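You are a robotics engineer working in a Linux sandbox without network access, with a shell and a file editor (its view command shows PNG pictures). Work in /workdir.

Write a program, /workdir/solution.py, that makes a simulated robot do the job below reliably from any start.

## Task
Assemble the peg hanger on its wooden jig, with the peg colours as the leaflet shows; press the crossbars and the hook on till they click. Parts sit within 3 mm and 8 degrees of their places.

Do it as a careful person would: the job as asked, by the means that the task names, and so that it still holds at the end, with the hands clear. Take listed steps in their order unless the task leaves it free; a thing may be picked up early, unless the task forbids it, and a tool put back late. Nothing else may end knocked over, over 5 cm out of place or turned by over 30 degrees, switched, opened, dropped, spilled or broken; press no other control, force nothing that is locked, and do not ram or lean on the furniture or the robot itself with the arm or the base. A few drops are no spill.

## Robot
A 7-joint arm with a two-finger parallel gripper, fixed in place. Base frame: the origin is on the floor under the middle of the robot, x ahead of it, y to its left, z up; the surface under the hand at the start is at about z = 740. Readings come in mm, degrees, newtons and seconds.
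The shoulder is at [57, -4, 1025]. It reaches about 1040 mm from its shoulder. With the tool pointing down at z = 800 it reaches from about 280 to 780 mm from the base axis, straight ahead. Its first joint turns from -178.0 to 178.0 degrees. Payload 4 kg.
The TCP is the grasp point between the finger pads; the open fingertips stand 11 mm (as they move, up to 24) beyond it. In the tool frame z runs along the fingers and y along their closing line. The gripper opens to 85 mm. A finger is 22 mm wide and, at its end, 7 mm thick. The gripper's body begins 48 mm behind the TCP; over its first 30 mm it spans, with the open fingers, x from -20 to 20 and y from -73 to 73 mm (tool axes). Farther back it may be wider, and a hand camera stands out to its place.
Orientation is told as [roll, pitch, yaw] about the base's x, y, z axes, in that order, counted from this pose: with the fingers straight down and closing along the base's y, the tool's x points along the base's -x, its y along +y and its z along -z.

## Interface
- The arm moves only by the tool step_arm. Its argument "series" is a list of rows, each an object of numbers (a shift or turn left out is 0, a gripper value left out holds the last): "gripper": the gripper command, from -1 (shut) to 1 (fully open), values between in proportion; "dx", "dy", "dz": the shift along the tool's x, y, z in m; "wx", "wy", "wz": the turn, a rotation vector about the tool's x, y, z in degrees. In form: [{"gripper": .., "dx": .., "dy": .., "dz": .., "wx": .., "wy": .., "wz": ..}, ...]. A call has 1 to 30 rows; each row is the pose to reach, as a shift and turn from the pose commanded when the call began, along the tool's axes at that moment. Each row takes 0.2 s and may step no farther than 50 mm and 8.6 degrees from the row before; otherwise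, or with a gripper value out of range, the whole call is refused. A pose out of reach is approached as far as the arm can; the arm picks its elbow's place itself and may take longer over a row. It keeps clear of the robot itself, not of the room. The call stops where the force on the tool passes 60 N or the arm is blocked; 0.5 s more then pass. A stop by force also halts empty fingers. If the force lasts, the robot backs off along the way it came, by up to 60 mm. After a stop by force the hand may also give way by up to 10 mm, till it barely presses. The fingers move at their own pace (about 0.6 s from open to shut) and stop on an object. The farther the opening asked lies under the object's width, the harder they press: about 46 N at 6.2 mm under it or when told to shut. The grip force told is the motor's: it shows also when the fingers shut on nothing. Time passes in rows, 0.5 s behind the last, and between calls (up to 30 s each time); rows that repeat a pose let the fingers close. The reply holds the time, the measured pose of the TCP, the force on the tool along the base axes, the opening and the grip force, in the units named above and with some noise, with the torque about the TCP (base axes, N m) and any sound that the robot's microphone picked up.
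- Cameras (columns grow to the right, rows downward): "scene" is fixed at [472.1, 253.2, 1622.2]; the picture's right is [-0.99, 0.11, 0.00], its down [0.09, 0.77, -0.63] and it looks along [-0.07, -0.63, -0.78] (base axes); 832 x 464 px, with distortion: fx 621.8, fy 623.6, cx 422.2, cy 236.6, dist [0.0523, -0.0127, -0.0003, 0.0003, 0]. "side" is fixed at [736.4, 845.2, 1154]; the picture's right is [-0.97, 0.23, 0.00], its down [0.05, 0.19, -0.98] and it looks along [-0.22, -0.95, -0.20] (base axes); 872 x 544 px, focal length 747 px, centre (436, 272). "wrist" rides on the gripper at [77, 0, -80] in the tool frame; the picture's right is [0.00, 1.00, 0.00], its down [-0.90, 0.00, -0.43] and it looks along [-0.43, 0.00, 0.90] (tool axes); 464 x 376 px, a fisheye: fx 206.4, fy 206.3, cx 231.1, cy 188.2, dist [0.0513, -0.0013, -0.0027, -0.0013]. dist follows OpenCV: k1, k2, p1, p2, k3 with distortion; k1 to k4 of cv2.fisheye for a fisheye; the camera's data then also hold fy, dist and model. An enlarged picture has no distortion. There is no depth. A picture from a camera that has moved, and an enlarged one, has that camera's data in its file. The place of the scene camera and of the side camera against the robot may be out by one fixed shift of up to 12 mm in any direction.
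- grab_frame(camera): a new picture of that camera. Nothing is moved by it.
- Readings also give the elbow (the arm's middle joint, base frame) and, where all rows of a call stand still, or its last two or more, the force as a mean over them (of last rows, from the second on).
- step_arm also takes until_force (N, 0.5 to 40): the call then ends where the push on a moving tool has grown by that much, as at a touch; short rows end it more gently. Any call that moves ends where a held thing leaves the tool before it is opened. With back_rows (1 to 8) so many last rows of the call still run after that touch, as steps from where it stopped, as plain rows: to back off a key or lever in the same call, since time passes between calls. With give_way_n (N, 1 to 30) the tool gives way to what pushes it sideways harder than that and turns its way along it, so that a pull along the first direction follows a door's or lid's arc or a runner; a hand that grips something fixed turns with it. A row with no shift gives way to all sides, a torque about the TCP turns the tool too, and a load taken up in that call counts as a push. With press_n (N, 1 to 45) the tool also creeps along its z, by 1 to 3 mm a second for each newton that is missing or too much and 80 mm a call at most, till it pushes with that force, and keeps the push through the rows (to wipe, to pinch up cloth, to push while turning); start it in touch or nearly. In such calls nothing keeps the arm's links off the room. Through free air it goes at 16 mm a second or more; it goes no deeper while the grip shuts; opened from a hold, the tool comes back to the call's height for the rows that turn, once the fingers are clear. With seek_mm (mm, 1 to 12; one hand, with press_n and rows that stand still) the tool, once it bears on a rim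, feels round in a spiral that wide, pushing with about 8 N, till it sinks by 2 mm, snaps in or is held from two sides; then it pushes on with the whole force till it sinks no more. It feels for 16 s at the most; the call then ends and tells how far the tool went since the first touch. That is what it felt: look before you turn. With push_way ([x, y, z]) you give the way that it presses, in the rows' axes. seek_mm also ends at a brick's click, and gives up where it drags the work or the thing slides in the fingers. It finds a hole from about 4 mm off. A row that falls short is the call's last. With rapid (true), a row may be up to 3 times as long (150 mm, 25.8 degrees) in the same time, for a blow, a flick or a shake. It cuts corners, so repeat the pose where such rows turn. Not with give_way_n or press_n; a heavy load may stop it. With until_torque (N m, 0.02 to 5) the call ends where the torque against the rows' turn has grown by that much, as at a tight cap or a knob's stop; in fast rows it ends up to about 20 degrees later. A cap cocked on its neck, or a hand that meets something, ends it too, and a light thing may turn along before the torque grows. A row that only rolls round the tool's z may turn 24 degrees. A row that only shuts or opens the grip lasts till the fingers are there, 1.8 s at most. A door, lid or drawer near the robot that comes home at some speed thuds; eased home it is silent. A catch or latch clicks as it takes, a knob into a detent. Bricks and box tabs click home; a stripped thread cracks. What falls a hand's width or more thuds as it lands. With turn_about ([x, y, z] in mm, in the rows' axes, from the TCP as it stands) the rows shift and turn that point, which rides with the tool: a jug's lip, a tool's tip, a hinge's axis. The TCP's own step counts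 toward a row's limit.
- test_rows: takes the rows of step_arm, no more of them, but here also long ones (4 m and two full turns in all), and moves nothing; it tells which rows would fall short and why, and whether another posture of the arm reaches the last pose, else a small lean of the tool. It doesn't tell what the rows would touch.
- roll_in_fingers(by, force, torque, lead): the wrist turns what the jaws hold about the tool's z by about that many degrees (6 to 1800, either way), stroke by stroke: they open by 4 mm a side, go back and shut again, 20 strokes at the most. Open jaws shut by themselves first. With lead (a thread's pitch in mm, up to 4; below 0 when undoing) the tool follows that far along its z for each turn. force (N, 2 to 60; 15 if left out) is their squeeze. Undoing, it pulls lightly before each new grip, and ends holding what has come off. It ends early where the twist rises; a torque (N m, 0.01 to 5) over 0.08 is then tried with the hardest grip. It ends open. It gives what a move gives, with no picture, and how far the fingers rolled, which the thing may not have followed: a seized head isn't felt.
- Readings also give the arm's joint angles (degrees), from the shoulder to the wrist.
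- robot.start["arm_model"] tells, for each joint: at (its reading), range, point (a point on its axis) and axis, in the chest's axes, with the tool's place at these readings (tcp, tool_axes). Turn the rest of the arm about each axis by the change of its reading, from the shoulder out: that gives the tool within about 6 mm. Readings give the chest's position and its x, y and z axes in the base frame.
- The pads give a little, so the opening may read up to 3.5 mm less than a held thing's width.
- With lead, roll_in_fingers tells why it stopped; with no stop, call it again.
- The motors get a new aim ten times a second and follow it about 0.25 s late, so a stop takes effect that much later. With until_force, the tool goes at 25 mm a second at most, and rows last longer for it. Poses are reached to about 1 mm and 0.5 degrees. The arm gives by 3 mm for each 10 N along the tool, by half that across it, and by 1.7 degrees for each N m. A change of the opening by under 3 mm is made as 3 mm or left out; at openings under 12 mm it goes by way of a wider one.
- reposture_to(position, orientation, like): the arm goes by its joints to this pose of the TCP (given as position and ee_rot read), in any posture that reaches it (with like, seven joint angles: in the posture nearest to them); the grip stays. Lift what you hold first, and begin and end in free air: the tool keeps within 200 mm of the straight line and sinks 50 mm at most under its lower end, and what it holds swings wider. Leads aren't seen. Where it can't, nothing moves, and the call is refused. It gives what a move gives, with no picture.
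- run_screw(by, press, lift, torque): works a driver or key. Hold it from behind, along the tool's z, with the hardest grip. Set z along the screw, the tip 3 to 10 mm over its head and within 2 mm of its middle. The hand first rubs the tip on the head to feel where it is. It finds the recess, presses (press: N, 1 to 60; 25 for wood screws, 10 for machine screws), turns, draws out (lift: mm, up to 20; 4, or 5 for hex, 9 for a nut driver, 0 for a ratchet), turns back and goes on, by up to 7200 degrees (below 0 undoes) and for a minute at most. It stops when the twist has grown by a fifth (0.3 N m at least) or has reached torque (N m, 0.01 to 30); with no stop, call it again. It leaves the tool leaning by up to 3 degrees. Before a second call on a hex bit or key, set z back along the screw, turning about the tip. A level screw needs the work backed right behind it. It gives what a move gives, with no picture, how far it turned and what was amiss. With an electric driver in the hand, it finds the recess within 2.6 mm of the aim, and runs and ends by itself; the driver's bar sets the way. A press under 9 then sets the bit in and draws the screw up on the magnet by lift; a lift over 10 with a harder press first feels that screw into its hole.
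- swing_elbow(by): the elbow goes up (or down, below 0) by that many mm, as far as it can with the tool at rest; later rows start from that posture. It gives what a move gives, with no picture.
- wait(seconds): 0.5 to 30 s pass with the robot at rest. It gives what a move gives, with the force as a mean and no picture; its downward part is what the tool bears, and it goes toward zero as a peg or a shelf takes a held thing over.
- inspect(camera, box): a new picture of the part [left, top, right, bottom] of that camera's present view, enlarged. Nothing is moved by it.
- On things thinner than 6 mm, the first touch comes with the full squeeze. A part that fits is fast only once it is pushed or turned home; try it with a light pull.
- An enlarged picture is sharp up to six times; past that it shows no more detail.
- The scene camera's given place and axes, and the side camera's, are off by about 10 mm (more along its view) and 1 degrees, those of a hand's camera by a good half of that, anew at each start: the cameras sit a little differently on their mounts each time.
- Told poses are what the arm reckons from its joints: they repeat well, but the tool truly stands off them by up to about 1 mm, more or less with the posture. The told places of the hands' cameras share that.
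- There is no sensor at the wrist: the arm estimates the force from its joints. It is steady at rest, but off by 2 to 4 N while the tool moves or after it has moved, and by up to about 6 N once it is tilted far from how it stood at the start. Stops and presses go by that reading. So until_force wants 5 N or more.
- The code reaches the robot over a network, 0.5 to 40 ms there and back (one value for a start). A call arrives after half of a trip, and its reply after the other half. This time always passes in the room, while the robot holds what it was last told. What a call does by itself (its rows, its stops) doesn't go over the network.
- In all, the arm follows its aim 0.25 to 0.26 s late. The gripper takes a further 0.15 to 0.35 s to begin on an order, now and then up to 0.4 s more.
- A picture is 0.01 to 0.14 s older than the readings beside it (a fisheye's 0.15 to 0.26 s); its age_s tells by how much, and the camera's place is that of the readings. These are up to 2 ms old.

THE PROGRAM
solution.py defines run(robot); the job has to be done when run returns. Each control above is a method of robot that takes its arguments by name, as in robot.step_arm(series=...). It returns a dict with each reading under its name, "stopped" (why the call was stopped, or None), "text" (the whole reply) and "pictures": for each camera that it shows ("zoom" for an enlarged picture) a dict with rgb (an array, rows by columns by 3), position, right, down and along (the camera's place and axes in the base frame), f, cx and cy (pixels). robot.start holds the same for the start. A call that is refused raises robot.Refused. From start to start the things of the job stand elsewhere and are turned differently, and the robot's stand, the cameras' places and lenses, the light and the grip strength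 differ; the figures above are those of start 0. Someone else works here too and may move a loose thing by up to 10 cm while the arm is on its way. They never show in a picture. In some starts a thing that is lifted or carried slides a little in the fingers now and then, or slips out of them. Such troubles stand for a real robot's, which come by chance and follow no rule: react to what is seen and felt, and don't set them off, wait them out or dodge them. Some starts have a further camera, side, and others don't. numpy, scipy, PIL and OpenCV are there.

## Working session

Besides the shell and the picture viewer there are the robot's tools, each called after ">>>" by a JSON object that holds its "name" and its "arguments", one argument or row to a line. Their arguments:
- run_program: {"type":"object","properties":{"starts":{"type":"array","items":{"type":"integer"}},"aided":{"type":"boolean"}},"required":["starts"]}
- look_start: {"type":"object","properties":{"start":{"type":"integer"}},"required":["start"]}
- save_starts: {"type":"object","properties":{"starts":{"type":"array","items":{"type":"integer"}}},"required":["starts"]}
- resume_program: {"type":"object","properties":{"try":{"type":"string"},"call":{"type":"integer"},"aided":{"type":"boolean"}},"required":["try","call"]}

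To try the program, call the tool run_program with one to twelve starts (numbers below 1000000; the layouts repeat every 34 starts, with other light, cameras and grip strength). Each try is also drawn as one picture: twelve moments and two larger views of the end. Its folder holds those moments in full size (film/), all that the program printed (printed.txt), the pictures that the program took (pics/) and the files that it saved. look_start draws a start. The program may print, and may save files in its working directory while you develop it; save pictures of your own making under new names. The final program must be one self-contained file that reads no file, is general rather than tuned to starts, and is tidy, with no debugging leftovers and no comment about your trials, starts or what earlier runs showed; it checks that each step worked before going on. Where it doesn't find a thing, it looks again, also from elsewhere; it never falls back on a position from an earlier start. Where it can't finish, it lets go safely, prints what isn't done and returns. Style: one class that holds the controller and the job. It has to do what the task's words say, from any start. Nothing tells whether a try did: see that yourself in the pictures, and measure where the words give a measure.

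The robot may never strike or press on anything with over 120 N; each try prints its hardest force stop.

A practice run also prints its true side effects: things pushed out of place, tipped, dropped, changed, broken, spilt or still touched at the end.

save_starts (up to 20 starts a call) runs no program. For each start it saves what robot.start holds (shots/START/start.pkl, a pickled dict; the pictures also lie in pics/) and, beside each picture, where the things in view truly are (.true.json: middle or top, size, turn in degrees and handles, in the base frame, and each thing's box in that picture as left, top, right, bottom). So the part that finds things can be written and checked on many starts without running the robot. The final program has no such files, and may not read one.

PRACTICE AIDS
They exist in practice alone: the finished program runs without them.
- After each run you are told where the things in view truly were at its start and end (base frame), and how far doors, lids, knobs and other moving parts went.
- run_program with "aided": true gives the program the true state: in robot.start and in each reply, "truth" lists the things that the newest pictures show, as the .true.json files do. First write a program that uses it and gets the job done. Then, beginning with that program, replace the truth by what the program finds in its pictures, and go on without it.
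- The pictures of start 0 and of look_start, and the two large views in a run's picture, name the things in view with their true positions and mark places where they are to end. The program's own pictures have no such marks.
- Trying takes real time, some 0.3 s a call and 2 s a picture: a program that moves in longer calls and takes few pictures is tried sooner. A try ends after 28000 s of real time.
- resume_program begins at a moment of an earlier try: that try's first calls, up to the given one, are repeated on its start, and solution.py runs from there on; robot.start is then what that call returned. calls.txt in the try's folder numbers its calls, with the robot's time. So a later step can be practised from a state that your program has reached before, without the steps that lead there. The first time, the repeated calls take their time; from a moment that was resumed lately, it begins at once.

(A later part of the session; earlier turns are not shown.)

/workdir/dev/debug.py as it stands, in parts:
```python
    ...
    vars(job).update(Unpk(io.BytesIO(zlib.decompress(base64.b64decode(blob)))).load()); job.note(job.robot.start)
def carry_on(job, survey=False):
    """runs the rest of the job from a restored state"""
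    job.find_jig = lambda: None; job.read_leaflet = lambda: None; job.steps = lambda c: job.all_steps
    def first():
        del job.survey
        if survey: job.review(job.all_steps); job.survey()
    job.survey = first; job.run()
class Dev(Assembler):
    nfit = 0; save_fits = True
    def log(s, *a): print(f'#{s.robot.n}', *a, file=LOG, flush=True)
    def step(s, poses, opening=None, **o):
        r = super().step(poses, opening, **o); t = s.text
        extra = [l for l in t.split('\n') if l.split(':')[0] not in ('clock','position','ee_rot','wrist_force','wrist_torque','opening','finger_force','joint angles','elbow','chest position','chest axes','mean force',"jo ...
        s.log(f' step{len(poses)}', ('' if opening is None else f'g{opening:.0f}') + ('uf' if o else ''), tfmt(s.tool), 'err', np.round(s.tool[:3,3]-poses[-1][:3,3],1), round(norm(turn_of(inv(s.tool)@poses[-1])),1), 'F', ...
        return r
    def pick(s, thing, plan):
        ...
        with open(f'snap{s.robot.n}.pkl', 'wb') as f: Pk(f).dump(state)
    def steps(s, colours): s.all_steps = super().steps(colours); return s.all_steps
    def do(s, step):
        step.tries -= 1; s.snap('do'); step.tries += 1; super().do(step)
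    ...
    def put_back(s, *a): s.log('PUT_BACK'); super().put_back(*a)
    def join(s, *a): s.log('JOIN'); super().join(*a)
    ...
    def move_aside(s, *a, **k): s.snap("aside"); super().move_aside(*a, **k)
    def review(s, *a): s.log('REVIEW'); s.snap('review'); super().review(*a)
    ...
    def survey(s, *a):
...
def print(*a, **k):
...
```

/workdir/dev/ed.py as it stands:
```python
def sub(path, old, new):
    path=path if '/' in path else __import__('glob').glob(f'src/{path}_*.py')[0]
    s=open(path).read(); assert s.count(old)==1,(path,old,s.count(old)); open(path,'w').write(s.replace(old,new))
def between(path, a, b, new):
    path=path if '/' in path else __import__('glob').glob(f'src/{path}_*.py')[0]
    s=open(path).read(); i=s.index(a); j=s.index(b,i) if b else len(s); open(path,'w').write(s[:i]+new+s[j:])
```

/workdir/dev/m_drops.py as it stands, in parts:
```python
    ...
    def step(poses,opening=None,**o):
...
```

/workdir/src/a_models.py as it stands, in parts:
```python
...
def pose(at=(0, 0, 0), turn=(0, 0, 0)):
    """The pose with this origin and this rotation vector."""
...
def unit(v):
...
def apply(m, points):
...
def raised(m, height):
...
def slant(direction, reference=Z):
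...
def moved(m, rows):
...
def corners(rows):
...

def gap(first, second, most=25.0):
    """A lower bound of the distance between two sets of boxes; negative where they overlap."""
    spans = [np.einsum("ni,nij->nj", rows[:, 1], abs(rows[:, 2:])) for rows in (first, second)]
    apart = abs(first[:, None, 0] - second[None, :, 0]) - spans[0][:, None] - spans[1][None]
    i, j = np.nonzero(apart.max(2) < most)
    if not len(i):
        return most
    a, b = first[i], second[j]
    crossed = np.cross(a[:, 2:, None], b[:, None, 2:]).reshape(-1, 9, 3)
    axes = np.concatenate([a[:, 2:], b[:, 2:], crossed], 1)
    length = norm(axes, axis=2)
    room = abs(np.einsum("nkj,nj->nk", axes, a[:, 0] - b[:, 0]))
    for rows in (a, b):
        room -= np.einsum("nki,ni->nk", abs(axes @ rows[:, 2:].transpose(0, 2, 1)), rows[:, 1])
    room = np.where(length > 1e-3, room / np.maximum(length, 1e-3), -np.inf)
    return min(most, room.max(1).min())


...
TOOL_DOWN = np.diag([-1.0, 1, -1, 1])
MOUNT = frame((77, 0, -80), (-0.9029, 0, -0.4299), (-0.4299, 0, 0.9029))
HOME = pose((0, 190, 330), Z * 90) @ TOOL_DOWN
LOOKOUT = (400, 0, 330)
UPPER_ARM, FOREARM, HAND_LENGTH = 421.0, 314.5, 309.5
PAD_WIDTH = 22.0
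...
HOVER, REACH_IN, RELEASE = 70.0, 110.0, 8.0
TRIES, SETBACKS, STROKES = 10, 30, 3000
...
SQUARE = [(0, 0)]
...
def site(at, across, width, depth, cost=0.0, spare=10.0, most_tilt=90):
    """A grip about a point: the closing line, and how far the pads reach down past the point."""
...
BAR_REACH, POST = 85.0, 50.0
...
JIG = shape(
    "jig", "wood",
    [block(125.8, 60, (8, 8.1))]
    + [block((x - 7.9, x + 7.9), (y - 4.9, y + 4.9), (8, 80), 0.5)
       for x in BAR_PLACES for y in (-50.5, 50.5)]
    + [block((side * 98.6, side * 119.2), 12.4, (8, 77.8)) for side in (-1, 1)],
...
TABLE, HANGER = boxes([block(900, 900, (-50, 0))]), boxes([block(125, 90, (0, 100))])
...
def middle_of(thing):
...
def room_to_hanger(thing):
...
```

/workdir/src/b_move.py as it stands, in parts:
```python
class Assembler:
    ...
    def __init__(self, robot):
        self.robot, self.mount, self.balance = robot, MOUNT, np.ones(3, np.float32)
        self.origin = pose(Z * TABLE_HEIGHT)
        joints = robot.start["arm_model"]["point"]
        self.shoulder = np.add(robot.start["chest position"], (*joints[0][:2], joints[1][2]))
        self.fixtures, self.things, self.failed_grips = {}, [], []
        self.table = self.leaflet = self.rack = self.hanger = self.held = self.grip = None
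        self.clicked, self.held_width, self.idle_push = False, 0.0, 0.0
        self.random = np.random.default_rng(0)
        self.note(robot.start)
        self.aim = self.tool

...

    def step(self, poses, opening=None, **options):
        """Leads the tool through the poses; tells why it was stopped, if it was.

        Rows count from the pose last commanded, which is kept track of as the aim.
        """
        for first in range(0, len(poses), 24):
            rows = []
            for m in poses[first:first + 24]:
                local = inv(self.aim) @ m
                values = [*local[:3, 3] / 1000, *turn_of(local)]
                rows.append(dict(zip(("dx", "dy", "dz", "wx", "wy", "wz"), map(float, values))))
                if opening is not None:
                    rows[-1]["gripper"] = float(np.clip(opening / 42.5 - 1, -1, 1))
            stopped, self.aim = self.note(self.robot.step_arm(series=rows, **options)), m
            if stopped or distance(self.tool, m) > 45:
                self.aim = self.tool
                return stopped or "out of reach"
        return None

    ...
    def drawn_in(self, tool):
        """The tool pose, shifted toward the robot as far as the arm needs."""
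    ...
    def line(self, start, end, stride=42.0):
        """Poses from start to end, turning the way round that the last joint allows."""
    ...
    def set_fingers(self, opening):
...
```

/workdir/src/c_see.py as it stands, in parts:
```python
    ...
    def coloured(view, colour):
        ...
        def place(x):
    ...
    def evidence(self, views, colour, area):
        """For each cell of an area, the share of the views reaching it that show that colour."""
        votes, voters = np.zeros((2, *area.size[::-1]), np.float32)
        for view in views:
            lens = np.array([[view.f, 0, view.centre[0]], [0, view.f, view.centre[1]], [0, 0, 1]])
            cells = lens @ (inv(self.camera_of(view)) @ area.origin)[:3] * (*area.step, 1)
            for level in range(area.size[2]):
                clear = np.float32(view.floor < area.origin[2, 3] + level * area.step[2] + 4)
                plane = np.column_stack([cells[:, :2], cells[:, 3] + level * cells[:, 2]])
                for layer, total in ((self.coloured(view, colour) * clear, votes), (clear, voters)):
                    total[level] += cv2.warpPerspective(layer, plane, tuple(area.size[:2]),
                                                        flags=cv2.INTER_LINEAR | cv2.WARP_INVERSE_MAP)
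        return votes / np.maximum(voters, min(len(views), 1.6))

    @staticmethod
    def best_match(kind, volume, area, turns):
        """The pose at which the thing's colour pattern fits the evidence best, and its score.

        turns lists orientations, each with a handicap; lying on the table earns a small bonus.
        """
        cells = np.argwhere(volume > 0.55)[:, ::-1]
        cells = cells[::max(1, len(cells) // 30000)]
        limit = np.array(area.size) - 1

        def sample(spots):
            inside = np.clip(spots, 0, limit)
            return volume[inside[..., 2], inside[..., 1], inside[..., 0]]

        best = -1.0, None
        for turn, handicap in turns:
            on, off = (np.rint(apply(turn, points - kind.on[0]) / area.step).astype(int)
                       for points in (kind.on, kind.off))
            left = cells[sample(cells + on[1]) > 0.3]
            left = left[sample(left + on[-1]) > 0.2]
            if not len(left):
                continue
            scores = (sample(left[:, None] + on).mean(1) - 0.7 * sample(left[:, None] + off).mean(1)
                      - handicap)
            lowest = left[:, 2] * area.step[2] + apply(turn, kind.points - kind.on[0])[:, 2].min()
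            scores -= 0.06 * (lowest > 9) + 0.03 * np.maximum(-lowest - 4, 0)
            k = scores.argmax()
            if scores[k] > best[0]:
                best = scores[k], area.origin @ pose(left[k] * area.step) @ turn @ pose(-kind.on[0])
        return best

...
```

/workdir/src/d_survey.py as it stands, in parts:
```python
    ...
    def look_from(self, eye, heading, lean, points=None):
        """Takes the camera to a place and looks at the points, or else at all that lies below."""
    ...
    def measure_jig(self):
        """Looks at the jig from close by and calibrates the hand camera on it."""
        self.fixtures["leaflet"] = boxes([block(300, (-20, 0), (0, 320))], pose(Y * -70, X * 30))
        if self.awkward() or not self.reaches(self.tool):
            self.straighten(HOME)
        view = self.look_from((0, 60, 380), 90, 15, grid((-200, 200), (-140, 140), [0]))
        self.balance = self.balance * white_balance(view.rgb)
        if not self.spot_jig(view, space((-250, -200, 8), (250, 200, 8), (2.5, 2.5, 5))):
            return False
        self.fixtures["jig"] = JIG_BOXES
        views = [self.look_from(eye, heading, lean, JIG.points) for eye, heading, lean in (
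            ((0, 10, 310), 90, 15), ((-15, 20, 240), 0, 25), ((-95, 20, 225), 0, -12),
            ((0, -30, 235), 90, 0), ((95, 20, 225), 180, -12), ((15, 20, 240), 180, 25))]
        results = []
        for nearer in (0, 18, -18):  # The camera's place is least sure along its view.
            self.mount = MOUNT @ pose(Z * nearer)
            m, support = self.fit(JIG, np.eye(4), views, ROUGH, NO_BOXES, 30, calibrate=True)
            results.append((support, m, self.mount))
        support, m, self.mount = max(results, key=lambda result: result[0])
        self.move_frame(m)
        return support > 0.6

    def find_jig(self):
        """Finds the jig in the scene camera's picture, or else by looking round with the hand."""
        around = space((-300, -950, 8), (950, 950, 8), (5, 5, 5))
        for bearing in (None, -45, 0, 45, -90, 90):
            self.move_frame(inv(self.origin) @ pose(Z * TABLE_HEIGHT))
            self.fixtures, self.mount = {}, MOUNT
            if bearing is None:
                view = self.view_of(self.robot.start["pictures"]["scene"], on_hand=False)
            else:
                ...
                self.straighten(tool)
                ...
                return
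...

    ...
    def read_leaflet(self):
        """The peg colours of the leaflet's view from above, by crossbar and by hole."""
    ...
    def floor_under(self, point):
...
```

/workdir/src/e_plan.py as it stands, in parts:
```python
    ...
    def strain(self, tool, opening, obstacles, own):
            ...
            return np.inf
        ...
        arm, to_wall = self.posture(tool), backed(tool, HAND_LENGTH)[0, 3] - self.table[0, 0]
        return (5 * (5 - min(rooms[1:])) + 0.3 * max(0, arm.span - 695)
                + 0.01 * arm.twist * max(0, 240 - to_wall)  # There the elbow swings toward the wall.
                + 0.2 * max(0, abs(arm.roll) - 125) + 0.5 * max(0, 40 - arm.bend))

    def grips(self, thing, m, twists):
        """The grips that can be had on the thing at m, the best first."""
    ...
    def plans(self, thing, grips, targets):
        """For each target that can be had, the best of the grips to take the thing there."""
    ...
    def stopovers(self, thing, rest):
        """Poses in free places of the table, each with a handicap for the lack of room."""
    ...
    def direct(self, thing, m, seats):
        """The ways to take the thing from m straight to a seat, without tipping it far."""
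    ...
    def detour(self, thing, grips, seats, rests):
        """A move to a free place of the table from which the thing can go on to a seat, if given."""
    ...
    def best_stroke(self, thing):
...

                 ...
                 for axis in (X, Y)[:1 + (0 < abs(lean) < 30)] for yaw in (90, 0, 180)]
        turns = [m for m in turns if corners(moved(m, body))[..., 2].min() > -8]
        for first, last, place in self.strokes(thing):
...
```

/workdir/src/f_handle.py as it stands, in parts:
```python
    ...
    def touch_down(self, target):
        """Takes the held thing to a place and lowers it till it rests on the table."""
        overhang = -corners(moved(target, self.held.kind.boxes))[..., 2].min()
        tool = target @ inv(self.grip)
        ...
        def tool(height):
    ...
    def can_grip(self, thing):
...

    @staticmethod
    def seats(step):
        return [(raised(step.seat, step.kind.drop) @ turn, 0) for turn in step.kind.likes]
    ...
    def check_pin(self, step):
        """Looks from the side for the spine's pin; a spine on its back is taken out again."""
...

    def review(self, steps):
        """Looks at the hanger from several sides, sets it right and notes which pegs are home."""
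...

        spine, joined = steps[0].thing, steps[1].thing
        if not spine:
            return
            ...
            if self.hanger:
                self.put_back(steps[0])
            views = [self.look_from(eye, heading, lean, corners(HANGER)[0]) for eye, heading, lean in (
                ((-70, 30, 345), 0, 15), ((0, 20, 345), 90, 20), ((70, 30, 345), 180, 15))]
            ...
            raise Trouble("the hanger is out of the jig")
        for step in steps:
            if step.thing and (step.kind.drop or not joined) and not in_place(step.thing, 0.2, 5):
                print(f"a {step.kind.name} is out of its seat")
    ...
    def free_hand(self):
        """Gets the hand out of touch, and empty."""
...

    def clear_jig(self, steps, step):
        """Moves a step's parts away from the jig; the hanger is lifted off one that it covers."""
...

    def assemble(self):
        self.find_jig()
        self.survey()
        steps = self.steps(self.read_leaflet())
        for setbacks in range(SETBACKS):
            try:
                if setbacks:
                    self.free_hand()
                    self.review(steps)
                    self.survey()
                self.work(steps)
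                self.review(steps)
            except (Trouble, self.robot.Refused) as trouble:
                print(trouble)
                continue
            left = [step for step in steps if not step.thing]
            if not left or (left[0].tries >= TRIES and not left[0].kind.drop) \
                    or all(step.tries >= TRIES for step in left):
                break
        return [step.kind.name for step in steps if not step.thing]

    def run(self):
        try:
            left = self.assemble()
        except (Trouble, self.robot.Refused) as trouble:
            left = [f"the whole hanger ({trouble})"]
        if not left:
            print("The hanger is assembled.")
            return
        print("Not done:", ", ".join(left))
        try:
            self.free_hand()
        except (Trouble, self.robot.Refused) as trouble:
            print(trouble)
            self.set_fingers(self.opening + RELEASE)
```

```bash
cd /workdir && sed -n 60,260p src/b_move.py; awk 'length>100{print FILENAME":"FNR": "$0}' src/*.py
```

```text
        if stopped:
            raise Trouble(f"the arm was stopped on its way ({stopped})")
        error = np.append(self.tool[:3, 3] - self.aim[:3, 3], turn_of(self.tool @ inv(self.aim)))
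        gains = np.clip(abs(error) / (1.6, 1.6, 1.6, 1, 1, 1), 0.35, 1)
        self.aim, self.idle_push = nudged(self.aim, gains * error, self.aim[:3, 3]), self.push

    def posture(self, tool):
        """The arm at a tool pose, elbow up: its bearing and span, and the wrist's three joints."""
        tool = self.origin @ tool
        line = tool[:3, 3] - tool[:3, 2] * HAND_LENGTH - self.shoulder
        span = norm(line)
        along = (UPPER_ARM ** 2 - FOREARM ** 2 + span ** 2) / (2 * span)
        up = unit(Z * span ** 2 - line * line[2]) * np.sqrt(max(UPPER_ARM ** 2 - along ** 2, 0))
        forearm = unit(line * (1 - along / span) - up)
        bend_axis = forearm @ tool[:3, :2]
        return SimpleNamespace(bearing=np.degrees(np.arctan2(line[1], line[0])), span=span,
                               twist=slant(unit(np.cross(forearm, tool[:3, 2])), unit(np.cross(Z, line))),
                               bend=slant(forearm, tool[:3, 2]),
                               roll=np.degrees(np.arctan2(bend_axis[1], bend_axis[0])))

    def reaches(self, tool):
        arm = self.posture(tool)
        return arm.span < 727 and arm.twist < 100 and 27 < arm.bend < 112 and abs(arm.roll) < 165

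    def drawn_in(self, tool):
        """The tool pose, shifted toward the robot as far as the arm needs."""
        inward = unit((apply(inv(self.origin), self.shoulder) - tool[:3, 3]) * (1, 1, 0))
        while self.posture(tool).span > 720 and norm((self.origin @ tool)[:2, 3]) > 350:
            tool = pose(inward * 10) @ tool
        return tool

    def line(self, start, end, stride=42.0):
        """Poses from start to end, turning the way round that the last joint allows."""
        leans = [unit(np.cross(-Z, m[:3, 2])) * slant(m[:3, 2], -Z) for m in (start, end)]
        yaws = [angle(Y, (pose(turn=-lean) @ m)[:3, 1], Z) for lean, m in zip(leans, (start, end))]
        arms = [self.posture(m) for m in (start, end)]
        turn = yaws[1] - yaws[0]
        allowed = arms[1].roll + arms[1].bearing - arms[0].roll - arms[0].bearing
        if norm(turn_of(inv(start) @ end)) < 10:
            allowed = 0
        turn += 360 * round((allowed - turn) / 360)
        count = max(distance(start, end) / stride,
                    (abs(turn) + norm(leans[1] - leans[0])) / min(7.0, stride / 3))
        return [pose(start[:3, 3] * (1 - t) + end[:3, 3] * t, leans[0] * (1 - t) + leans[1] * t)
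                @ pose(turn=Z * (yaws[0] + turn * t)) @ TOOL_DOWN
                for t in np.linspace(0, 1, int(count) + 2)[1:]]

    def obstacles(self, *but):
        things = [moved(thing.pose, thing.kind.boxes) for thing in self.things
                  if not any(thing is other for other in (self.held, *but))]
        return np.vstack([NO_BOXES, *self.fixtures.values(), *things])

    def body(self, opening):
        """The hand with what it holds, as boxes in the tool's frame."""
        held = moved(self.grip, self.held.kind.boxes) if self.held else NO_BOXES
        return np.vstack([HAND_BOXES, finger_boxes(opening), held])

    def travel(self, target, opening=None):
        """Takes the hand up, over everything and down to a pose in free air."""
        body, obstacles = self.body(max(self.opening, opening or 0)), self.obstacles()
        headroom = 15 + max([95] + [apply(thing.pose, thing.kind.points)[:, 2].max()
                                    for thing in self.things if thing is not self.held])

        def aloft(tool, shift=(0, 0, 0)):
            lowest = corners(moved(tool, body))[..., 2].min()
            return self.drawn_in(pose(shift) @ raised(tool, max(0, headroom - lowest)))

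        def path(stops, stride):
            return [m for a, b in zip([self.aim] + stops, stops) if not np.allclose(a, b)
                    for m in self.line(a, b, stride)]

        def room(poses):
            return min([12] + [gap(moved(m, body), obstacles) for m in poses])

        def merit(stops):
            poses = path(stops, 18)
            return min(enough, room(poses)) - 4 * any(self.posture(m).bend < 25 for m in poses)

        if distance(self.aim, target) < 3 and norm(turn_of(inv(self.aim) @ target)) < 3:
            return self.move([target], opening)
        if gap(moved(target, self.body(opening or self.opening)), obstacles) < -2:
            raise Trouble("no room for the hand")
        if self.awkward() and distance(self.aim, HOME) > 10:
            self.move(path([aloft(self.aim), pose(HOME[:3, 3] - self.aim[:3, 3]) @ self.aim], 42))
            self.straighten(HOME)
        up, over = aloft(self.aim), aloft(target)
        routes = [[up, over, target]] + [
            [up, aloft(upright(up), shift), aloft(upright(over), shift), over, target]
            for shift in ((0, 0, 0), (0, 0, 40), (0, 70, 20), (0, 150, 50), (80, 150, 50))]
        enough = room([self.aim, target]) - 1
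        route = max(routes, key=merit)
        if room(path(route, 18)) < min(enough, 1):
            raise Trouble("no free way for the hand")
        self.move(path(route, 42) + [target], opening)
        if distance(self.tool, target) > 2:
            self.settle(target)

    def settle(self, target, tolerance=2.0):
        """Moves straight to a pose nearby, and again if the error is beyond the tolerance."""
        for _ in range(3):
            self.move(self.line(self.aim, target, 20))
            if distance(self.tool, target) + norm(turn_of(inv(self.tool) @ target)) < tolerance:
                return
        if distance(self.tool, target) > max(2.5, tolerance):
            raise Trouble("the arm does not reach its aim")

    def feel(self, *legs):
        """Moves slowly along legs, each a pose and a stride; tells whether something was met."""
        poses = [self.aim]
        for target, stride in legs:
            poses += self.line(poses[-1], target, stride)
        stopped = self.step(poses[1:] + [target] * 2, until_force=8)
        return bool(stopped) or distance(self.tool, target) > 2.2

    def set_fingers(self, opening):
        self.step([self.aim] * 3, opening)

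    def awkward(self):
        """Whether the elbow has swung far aside or the wrist has flipped over."""
        return (abs(self.joints[2]) > 60 or min(self.joints[1], self.joints[5]) < 0
                or abs(self.joints[6] - self.posture(self.tool).roll) > 70)

    def straighten(self, target):
        """Goes to a pose in free air by the joints, into the plain posture."""
        arm, goal = self.posture(target), self.origin @ target @ TOOL_DOWN
        self.note(self.robot.reposture_to(
            position=goal[:3, 3].tolist(),
            orientation=Rotation.from_matrix(goal[:3, :3]).as_euler("xyz", degrees=True).tolist(),
            like=[float(v) for v in (arm.bearing, 25, 0, 70, 0, arm.bend, arm.roll)]))
        self.aim = self.tool
src/a_models.py:464:     return np.float32(np.clip(white.mean() / white, 0.8, 1.25) * np.clip(195 / white.mean(), 0.9, 2))
src/b_move.py:76:                                twist=slant(unit(np.cross(forearm, tool[:3, 2])), unit(np.cross(Z, line))),
src/c_see.py:192:                                                         flags=cv2.INTER_LINEAR | cv2.WARP_INVERSE_MAP)
src/d_survey.py:67:                 tool = pose(turn=Z * bearing) @ pose(LOOKOUT, Z * 180) @ TOOL_DOWN @ pose(turn=Y * 25)
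src/e_plan.py:11:         if corners(moved(tool, hand))[..., 2].min() < 0.2 or gap(moved(tool, fingers), own, 1) < 0.5:
src/e_plan.py:20:                 + 0.01 * arm.twist * max(0, 240 - to_wall)  # There the elbow swings toward the wall.
src/e_plan.py:97:         """A move to a free place of the table from which the thing can go on to a seat, if given."""
src/e_plan.py:101:                         thing, self.grips(thing, plan.target, SQUARE), seats, rests[:min(number, 1)]):
src/e_plan.py:129:         return [apply(area.origin, [(2 * z.real, 2 * z.imag, 0) for z in (starts[k], ends[k], places[k])])
src/f_handle.py:295:             ends = [grip for grip in self.grips(bar, plan.target, SQUARE) if grip.site.at[0] < -POST]
src/f_handle.py:402:             views = [self.look_from(eye, heading, lean, corners(HANGER)[0]) for eye, heading, lean in (
src/f_handle.py:445:         for step in sorted(steps, key=lambda step: bool(step.kind.drop) and step.tries >= TRIES - 3):
```

```bash
cd /workdir && cp -r src /tmp/src_backup_ctx && cat > /tmp/e.py <<'E'
exec(open('dev/ed.py').read())
sub('a','''    return np.float32(np.clip(white.mean() / white, 0.8, 1.25) * np.clip(195 / white.mean(), 0.9, 2))
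''','''    tint, gain = white.mean() / white, 195 / white.mean()
    return np.float32(np.clip(tint, 0.8, 1.25) * np.clip(gain, 0.9, 2))
''')
sub('b','''        bend_axis = forearm @ tool[:3, :2]
        return SimpleNamespace(bearing=np.degrees(np.arctan2(line[1], line[0])), span=span,
                               twist=slant(unit(np.cross(forearm, tool[:3, 2])), unit(np.cross(Z, line))),
                               bend=slant(forearm, tool[:3, 2]),
                               roll=np.degrees(np.arctan2(bend_axis[1], bend_axis[0])))
''','''        wrist_axis, elbow_axis = unit(np.cross(forearm, tool[:3, 2])), unit(np.cross(Z, line))
        x, y = forearm @ tool[:3, :2]
        return SimpleNamespace(bearing=np.degrees(np.arctan2(line[1], line[0])), span=span,
                               twist=slant(wrist_axis, elbow_axis),
                               bend=slant(forearm, tool[:3, 2]), roll=np.degrees(np.arctan2(y, x)))
''')
sub('c','''                for layer, total in ((self.coloured(view, colour) * clear, votes), (clear, voters)):
                    total[level] += cv2.warpPerspective(layer, plane, tuple(area.size[:2]),
                                                        flags=cv2.INTER_LINEAR | cv2.WARP_INVERSE_MAP)
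''','''                for layer, total in ((self.coloured(view, colour) * clear, votes), (clear, voters)):
                    total[level] += cv2.warpPerspective(
                        layer, plane, tuple(area.size[:2]),
                        flags=cv2.INTER_LINEAR | cv2.WARP_INVERSE_MAP)
''')
sub('d','''                tool = pose(turn=Z * bearing) @ pose(LOOKOUT, Z * 180) @ TOOL_DOWN @ pose(turn=Y * 25)
''','''                tool = pose(turn=Z * bearing) @ LOOKOUT
''')
sub('a','''LOOKOUT = (400, 0, 330)
''','''LOOKOUT = pose((400, 0, 330), Z * 180) @ TOOL_DOWN @ pose(turn=Y * 25)
''')
sub('e','''        if corners(moved(tool, hand))[..., 2].min() < 0.2 or gap(moved(tool, fingers), own, 1) < 0.5:
''','''        if lowest(moved(tool, hand)) < 0.2 or gap(moved(tool, fingers), own, 1) < 0.5:
''')
sub('e','''        return (5 * (5 - min(rooms[1:])) + 0.3 * max(0, arm.span - 695)
                + 0.01 * arm.twist * max(0, 240 - to_wall)  # There the elbow swings toward the wall.
''','''        elbow_toward_wall = arm.twist * max(0, 240 - to_wall)
        return (5 * (5 - min(rooms[1:])) + 0.3 * max(0, arm.span - 695) + 0.01 * elbow_toward_wall
''')
sub('e','''        """A move to a free place of the table from which the thing can go on to a seat, if given."""
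        for number, rest in enumerate(rests):
            for plan in self.plans(thing, grips, self.stopovers(thing, rest))[:8]:
                if not seats or self.direct(thing, plan.target, seats) or self.detour(
                        thing, self.grips(thing, plan.target, SQUARE), seats, rests[:min(number, 1)]):
                    return plan
''','''        """A move to a free place from which the thing can go on to a seat, if any are given."""
        for number, rest in enumerate(rests):
            for plan in self.plans(thing, grips, self.stopovers(thing, rest))[:8]:
                if not seats or self.direct(thing, plan.target, seats):
                    return plan
                onward = self.grips(thing, plan.target, SQUARE)
                if number and self.detour(thing, onward, seats, rests[:1]):
                    return plan
''')
sub('e','''        return [apply(area.origin, [(2 * z.real, 2 * z.imag, 0) for z in (starts[k], ends[k], places[k])])
                for k in np.argsort(-merits) if merits[k] > 1.5]
''','''        cells = np.column_stack([starts, ends, places])
        strokes = apply(area.origin, np.dstack([cells.real, cells.imag, 0 * cells.real]) * area.step)
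        return [strokes[k] for k in np.argsort(-merits) if merits[k] > 1.5]
'''.replace("strokes = apply(area.origin, np.dstack([cells.real, cells.imag, 0 * cells.real]) * area.step)","strokes = apply(area.origin, 2 * np.dstack([cells.real, cells.imag, 0 * cells.real]))"))
sub('e','''corners(moved(m, body))[..., 2].min() > -8''','''lowest(moved(m, body)) > -8''')
sub('b','''            lowest = corners(moved(tool, body))[..., 2].min()
            return self.drawn_in(pose(shift) @ raised(tool, max(0, headroom - lowest)))
''','''            rise = max(0, headroom - lowest(moved(tool, body)))
            return self.drawn_in(pose(shift) @ raised(tool, rise))
''')
sub('f','''-corners(moved(target, self.held.kind.boxes))[..., 2].min()''','''-lowest(moved(target, self.held.kind.boxes))''')
sub('c','''            lowest = left[:, 2] * area.step[2] + apply(turn, kind.points - kind.on[0])[:, 2].min()
            scores -= 0.06 * (lowest > 9) + 0.03 * np.maximum(-lowest - 4, 0)
''','''            foot = left[:, 2] * area.step[2] + apply(turn, kind.points - kind.on[0])[:, 2].min()
            scores -= 0.06 * (foot > 9) + 0.03 * np.maximum(-foot - 4, 0)
''')
sub('a','''def gap(first, second''','''def lowest(rows):
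    return corners(rows)[..., 2].min()


def gap(first, second''')
sub('f','''            ends = [grip for grip in self.grips(bar, plan.target, SQUARE) if grip.site.at[0] < -POST]
''','''            ends = [grip for grip in self.grips(bar, plan.target, SQUARE)
                    if grip.site.at[0] < -POST]
''')
sub('f','''            views = [self.look_from(eye, heading, lean, corners(HANGER)[0]) for eye, heading, lean in (
''','''            views = [self.look_from(*stance, corners(HANGER)[0]) for stance in (
''')
sub('d','''        views = [self.look_from(eye, heading, lean, JIG.points) for eye, heading, lean in (
''','''        views = [self.look_from(*stance, JIG.points) for stance in (
''')
sub('f','''        for step in sorted(steps, key=lambda step: bool(step.kind.drop) and step.tries >= TRIES - 3):
''','''        for step in sorted(steps, key=lambda step: step.kind.drop > 0 and step.tries > TRIES - 4):
''')
E
python /tmp/e.py && sed -i 's/\bThing(/new_thing(/g; s/\bStep(/new_step(/g' src/*.py dev/*.py && awk 'length>100{print FILENAME":"FNR": "$0}' src/*.py; cat dev/m_full.py dev/m_on.py dev/m_drops.py; cat dev/build.py; grep -n "self.steps\|def steps" src/*.py
```

```text
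def MAIN(job):
    global SETBACKS
    SETBACKS=6
    job.run()
def MAIN(job):
    global SETBACKS
    SETBACKS=5
    restore(job,SNAP); carry_on(job)
def MAIN(job):
    """practice only: lets go of parts on purpose, to exercise the recovery"""
    global SETBACKS
    SETBACKS=NSET
    rng=np.random.default_rng(SEED+int(abs(job.robot.start['position'][0]*10))); st=SimpleNamespace(armed=False,n=0,lost=0); job.save_fits=False
    step0,insert0,survey0=job.step,job.insert,job.survey
    def insert(step,seat):
        st.armed=step.tries==1+(step.kind is HOOK) and not step.kind.riders and rng.random()<P.get(step.kind.name.split()[-1],0) and st.n<MOST
        return insert0(step,seat)
    def step(poses,opening=None,**o):
        if not (st.armed and job.held and len(poses)>4): return step0(poses,opening,**o)
        st.armed=False; st.n+=1; poses=poses[:24]; k=int(rng.integers(0,len(poses)-4)); rows=[]
        for i,m in enumerate(poses[:k+3]):
            l=inv(job.aim)@m; rows.append(dict(zip(("dx","dy","dz","wx","wy","wz"),map(float,[*l[:3,3]/1000,*turn_of(l)])),gripper=-0.2 if i>=k else -1.0))
        job.note(job.robot.step_arm(series=rows)); job.aim=job.tool
        print('TESTDROP',job.held.kind.name,(poses[k+1]@job.grip)[:3,3].round()); job.set_fingers(0); return 'test'
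    def survey():
        survey0()
        for kind,n in PARTS.values():
            if job.missing(kind) and hasattr(job,'all_steps'):
                print('LOST',kind.name); PARTS[kind.name]=kind,n-1
                [s for s in job.all_steps if s.kind is kind and not s.thing][-1].tries=TRIES
    job.step,job.insert,job.survey=step,insert,survey
    job.run()
import sys,glob
src=''.join(open(f).read() for f in sorted(glob.glob('src/*.py')))
mode=sys.argv[1] if len(sys.argv)>1 else 'dev'
if mode!='final':
    src+=open('dev/debug.py').read()
    src+=open(sys.argv[2]).read() if len(sys.argv)>2 else 'def MAIN(job): job.run()\n'
compile(src,'solution.py','exec'); open('solution.py','w').write(src); print(len(src.split('\n')),'lines')
import ast,builtins,re
tree=ast.parse(src); names=set(dir(builtins))
for n in ast.walk(tree):
    if isinstance(n,ast.Name) and isinstance(n.ctx,ast.Store): names.add(n.id)
    elif isinstance(n,(ast.FunctionDef,ast.ClassDef)): names.add(n.name)
    elif isinstance(n,ast.arg): names.add(n.arg)
    elif isinstance(n,ast.alias): names.add((n.asname or n.name).split('.')[0])
    elif isinstance(n,ast.ExceptHandler): names.add(n.name)
print('unknown names',{n.id for n in ast.walk(tree) if isinstance(n,ast.Name)}-names)
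attrs={n.attr for n in ast.walk(tree) if isinstance(n,ast.Attribute) and isinstance(n.value,ast.Name) and n.value.id=='self'}
have={n.attr for n in ast.walk(tree) if isinstance(n,ast.Attribute) and isinstance(n.ctx,ast.Store)}|names
print('unknown attrs',attrs-have)
src/f_handle.py:251:    def steps(self, colours):
src/f_handle.py:461:        steps = self.steps(self.read_leaflet())
```

```bash
cd /workdir && cat > /tmp/e.py <<'E'
exec(open('dev/ed.py').read())
between('f','''    def assemble(self):''',None,'''    def assemble(self):
        """Does the job, taking stock anew after each setback; tells whether all is in place."""
        for setbacks in range(SETBACKS):
            try:
                if setbacks:
                    self.free_hand()
                if self.steps:
                    self.review()
                    self.survey()
                else:
                    self.find_jig()
                    self.survey()
                    self.steps = self.steps_for(self.read_leaflet())
                self.work()
                self.review()
            except (Trouble, self.robot.Refused) as trouble:
                print(trouble)
                if self.steps or setbacks < 2:
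                    continue
                return False
            left = [step for step in self.steps if not step.thing]
            given_up = [step.tries >= TRIES for step in left]
            if all(given_up) or (given_up[0] and not left[0].kind.drop):
                return not left
        return False

    def run(self):
        """Does the job; if that fails, it says what is left and lets go safely."""
        try:
            if self.assemble():
                print("The hanger is assembled.")
                return
        except Exception as error:
            print("an unforeseen error:", repr(error))
        left = [step.kind.name for step in self.steps if not step.thing]
        print("Not done:", ", ".join(left) or "the hanger as a whole")
        try:
            self.free_hand()
        except (Trouble, self.robot.Refused) as trouble:
            print(trouble)
            self.set_fingers(self.opening + RELEASE)
''')
sub('f','''    def steps(self, colours):''','''    @staticmethod
    def steps_for(colours):''')
sub('f','''    def review(self, steps):''','''    def review(self):''')
sub('f','''        spine, joined = steps[0].thing, steps[1].thing
''','''        spine, joined = self.steps[0].thing, self.steps[1].thing
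''')
sub('f','''                self.put_back(steps[0])
''','''                self.put_back(self.steps[0])
''')
sub('f','''        for step in steps:
            if step.thing and (step.kind.drop''','''        for step in self.steps:
            if step.thing and (step.kind.drop''')
between('f','''    def clear_jig(self, steps, step):''','''    def assemble(self):''','''    def clear_jig(self, step):
        """Moves a step's parts away from the jig; the hanger is lifted off one that it covers."""
        spine, first_bar = self.steps[:2]
        for thing in list(self.things):
            if thing.kind is step.kind and not thing.seated and room_to_hanger(thing) < 25:
                deep = step.tries % 2 == (self.floor_under(middle_of(thing)) > 7)
                if first_bar.thing and deep and not (self.hanger or self.can_grip(thing)):
                    self.join(spine.thing)
                    self.move_aside(self.hanger, [(spine.seat, 0)])
                self.move_aside(thing, self.seats(step))
        if self.hanger:
            self.review()
            self.survey()

    def work(self):
        """Does what is still to do; a peg that gives trouble is left till last."""
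        spine, hook = self.steps[0], self.steps[-1]
        if not spine.thing and hook.tries < 3:
            hook.tries += 1
            self.clear_jig(hook)
        for step in sorted(self.steps, key=lambda s: s.kind.drop > 0 and s.tries > TRIES - 4):
            if step.thing or (step.kind.drop and step.tries >= TRIES):
                continue
            if step.tries >= TRIES:
                return
            step.tries += 1
            if step.kind.small:
                self.clear_jig(step)
            self.do(step)
            if step is spine and step.tries > 1:
                self.check_pin(step)

''')
sub('b','''        self.fixtures, self.things, self.failed_grips = {}, [], []
''','''        self.fixtures, self.things, self.steps, self.failed_grips = {}, [], [], []
''')
sub('d','''            self.fixtures, self.mount = {}, MOUNT
''','''            self.fixtures, self.things, self.rack, self.mount = {}, [], None, MOUNT
''')
between('dev/debug.py','def carry_on','class Dev','''def carry_on(job, survey=False):
    """runs the rest of the job from a restored state"""
    steps = job.steps or job.all_steps
    if survey: job.steps = steps; return job.run()
    job.steps = []; job.find_jig = lambda: None; job.read_leaflet = lambda: None; job.steps_for = lambda c: steps
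    def first(): del job.survey
    job.survey = first; job.run()
''')
sub('dev/debug.py','''    def steps(s, colours): s.all_steps = super().steps(colours); return s.all_steps
''','''    def assemble(s):
        try: return super().assemble()
        except Exception: print(' < '.join(f'{f.name}:{f.lineno}' for f in traceback.extract_tb(sys.exc_info()[2])[::-1])); raise
''')
sub('dev/m_drops.py',"hasattr(job,'all_steps')","job.steps")
sub('dev/m_drops.py',"job.all_steps","job.steps")
E
python /tmp/e.py; grep -n "\bsteps\b" src/*.py | grep -v "^src/c_see"; python dev/build.py dev dev/m_full.py; grep -l all_steps dev/*.py
```

```text
src/b_move.py:15:        self.fixtures, self.things, self.steps, self.failed_grips = {}, [], [], []
src/f_handle.py:253:        """The leaflet's steps: the kind of part, its seat and the step that it builds on."""
src/f_handle.py:398:        spine, joined = self.steps[0].thing, self.steps[1].thing
src/f_handle.py:403:                self.put_back(self.steps[0])
src/f_handle.py:411:        for step in self.steps:
src/f_handle.py:430:        spine, first_bar = self.steps[:2]
src/f_handle.py:444:        spine, hook = self.steps[0], self.steps[-1]
src/f_handle.py:448:        for step in sorted(self.steps, key=lambda s: s.kind.drop > 0 and s.tries > TRIES - 4):
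src/f_handle.py:466:                if self.steps:
src/f_handle.py:472:                    self.steps = self.steps_for(self.read_leaflet())
src/f_handle.py:477:                if self.steps or setbacks < 2:
src/f_handle.py:480:            left = [step for step in self.steps if not step.thing]
src/f_handle.py:494:        left = [step.kind.name for step in self.steps if not step.thing]
1920 lines
unknown names set()
unknown attrs set()
dev/debug.py
dev/m_hanger.py
dev/m_scatter.py
dev/mksnap.py
```

```bash
cd /workdir && sed -i 's/def step(self/def drive(self/; s/self\.step(/self.drive(/g' src/*.py && sed -i 's/def step(s, poses/def drive(s, poses/; s/super()\.step(/super().drive(/' dev/debug.py && sed -i 's/job\.step\b/job.drive/g' dev/m_*.py && awk 'length>100{print FILENAME":"FNR": "$0}' src/*.py; sed -i 's/SETBACKS=6/SETBACKS=12/' dev/m_full.py; python dev/build.py dev dev/m_full.py
```

```text
1920 lines
unknown names set()
unknown attrs set()
```

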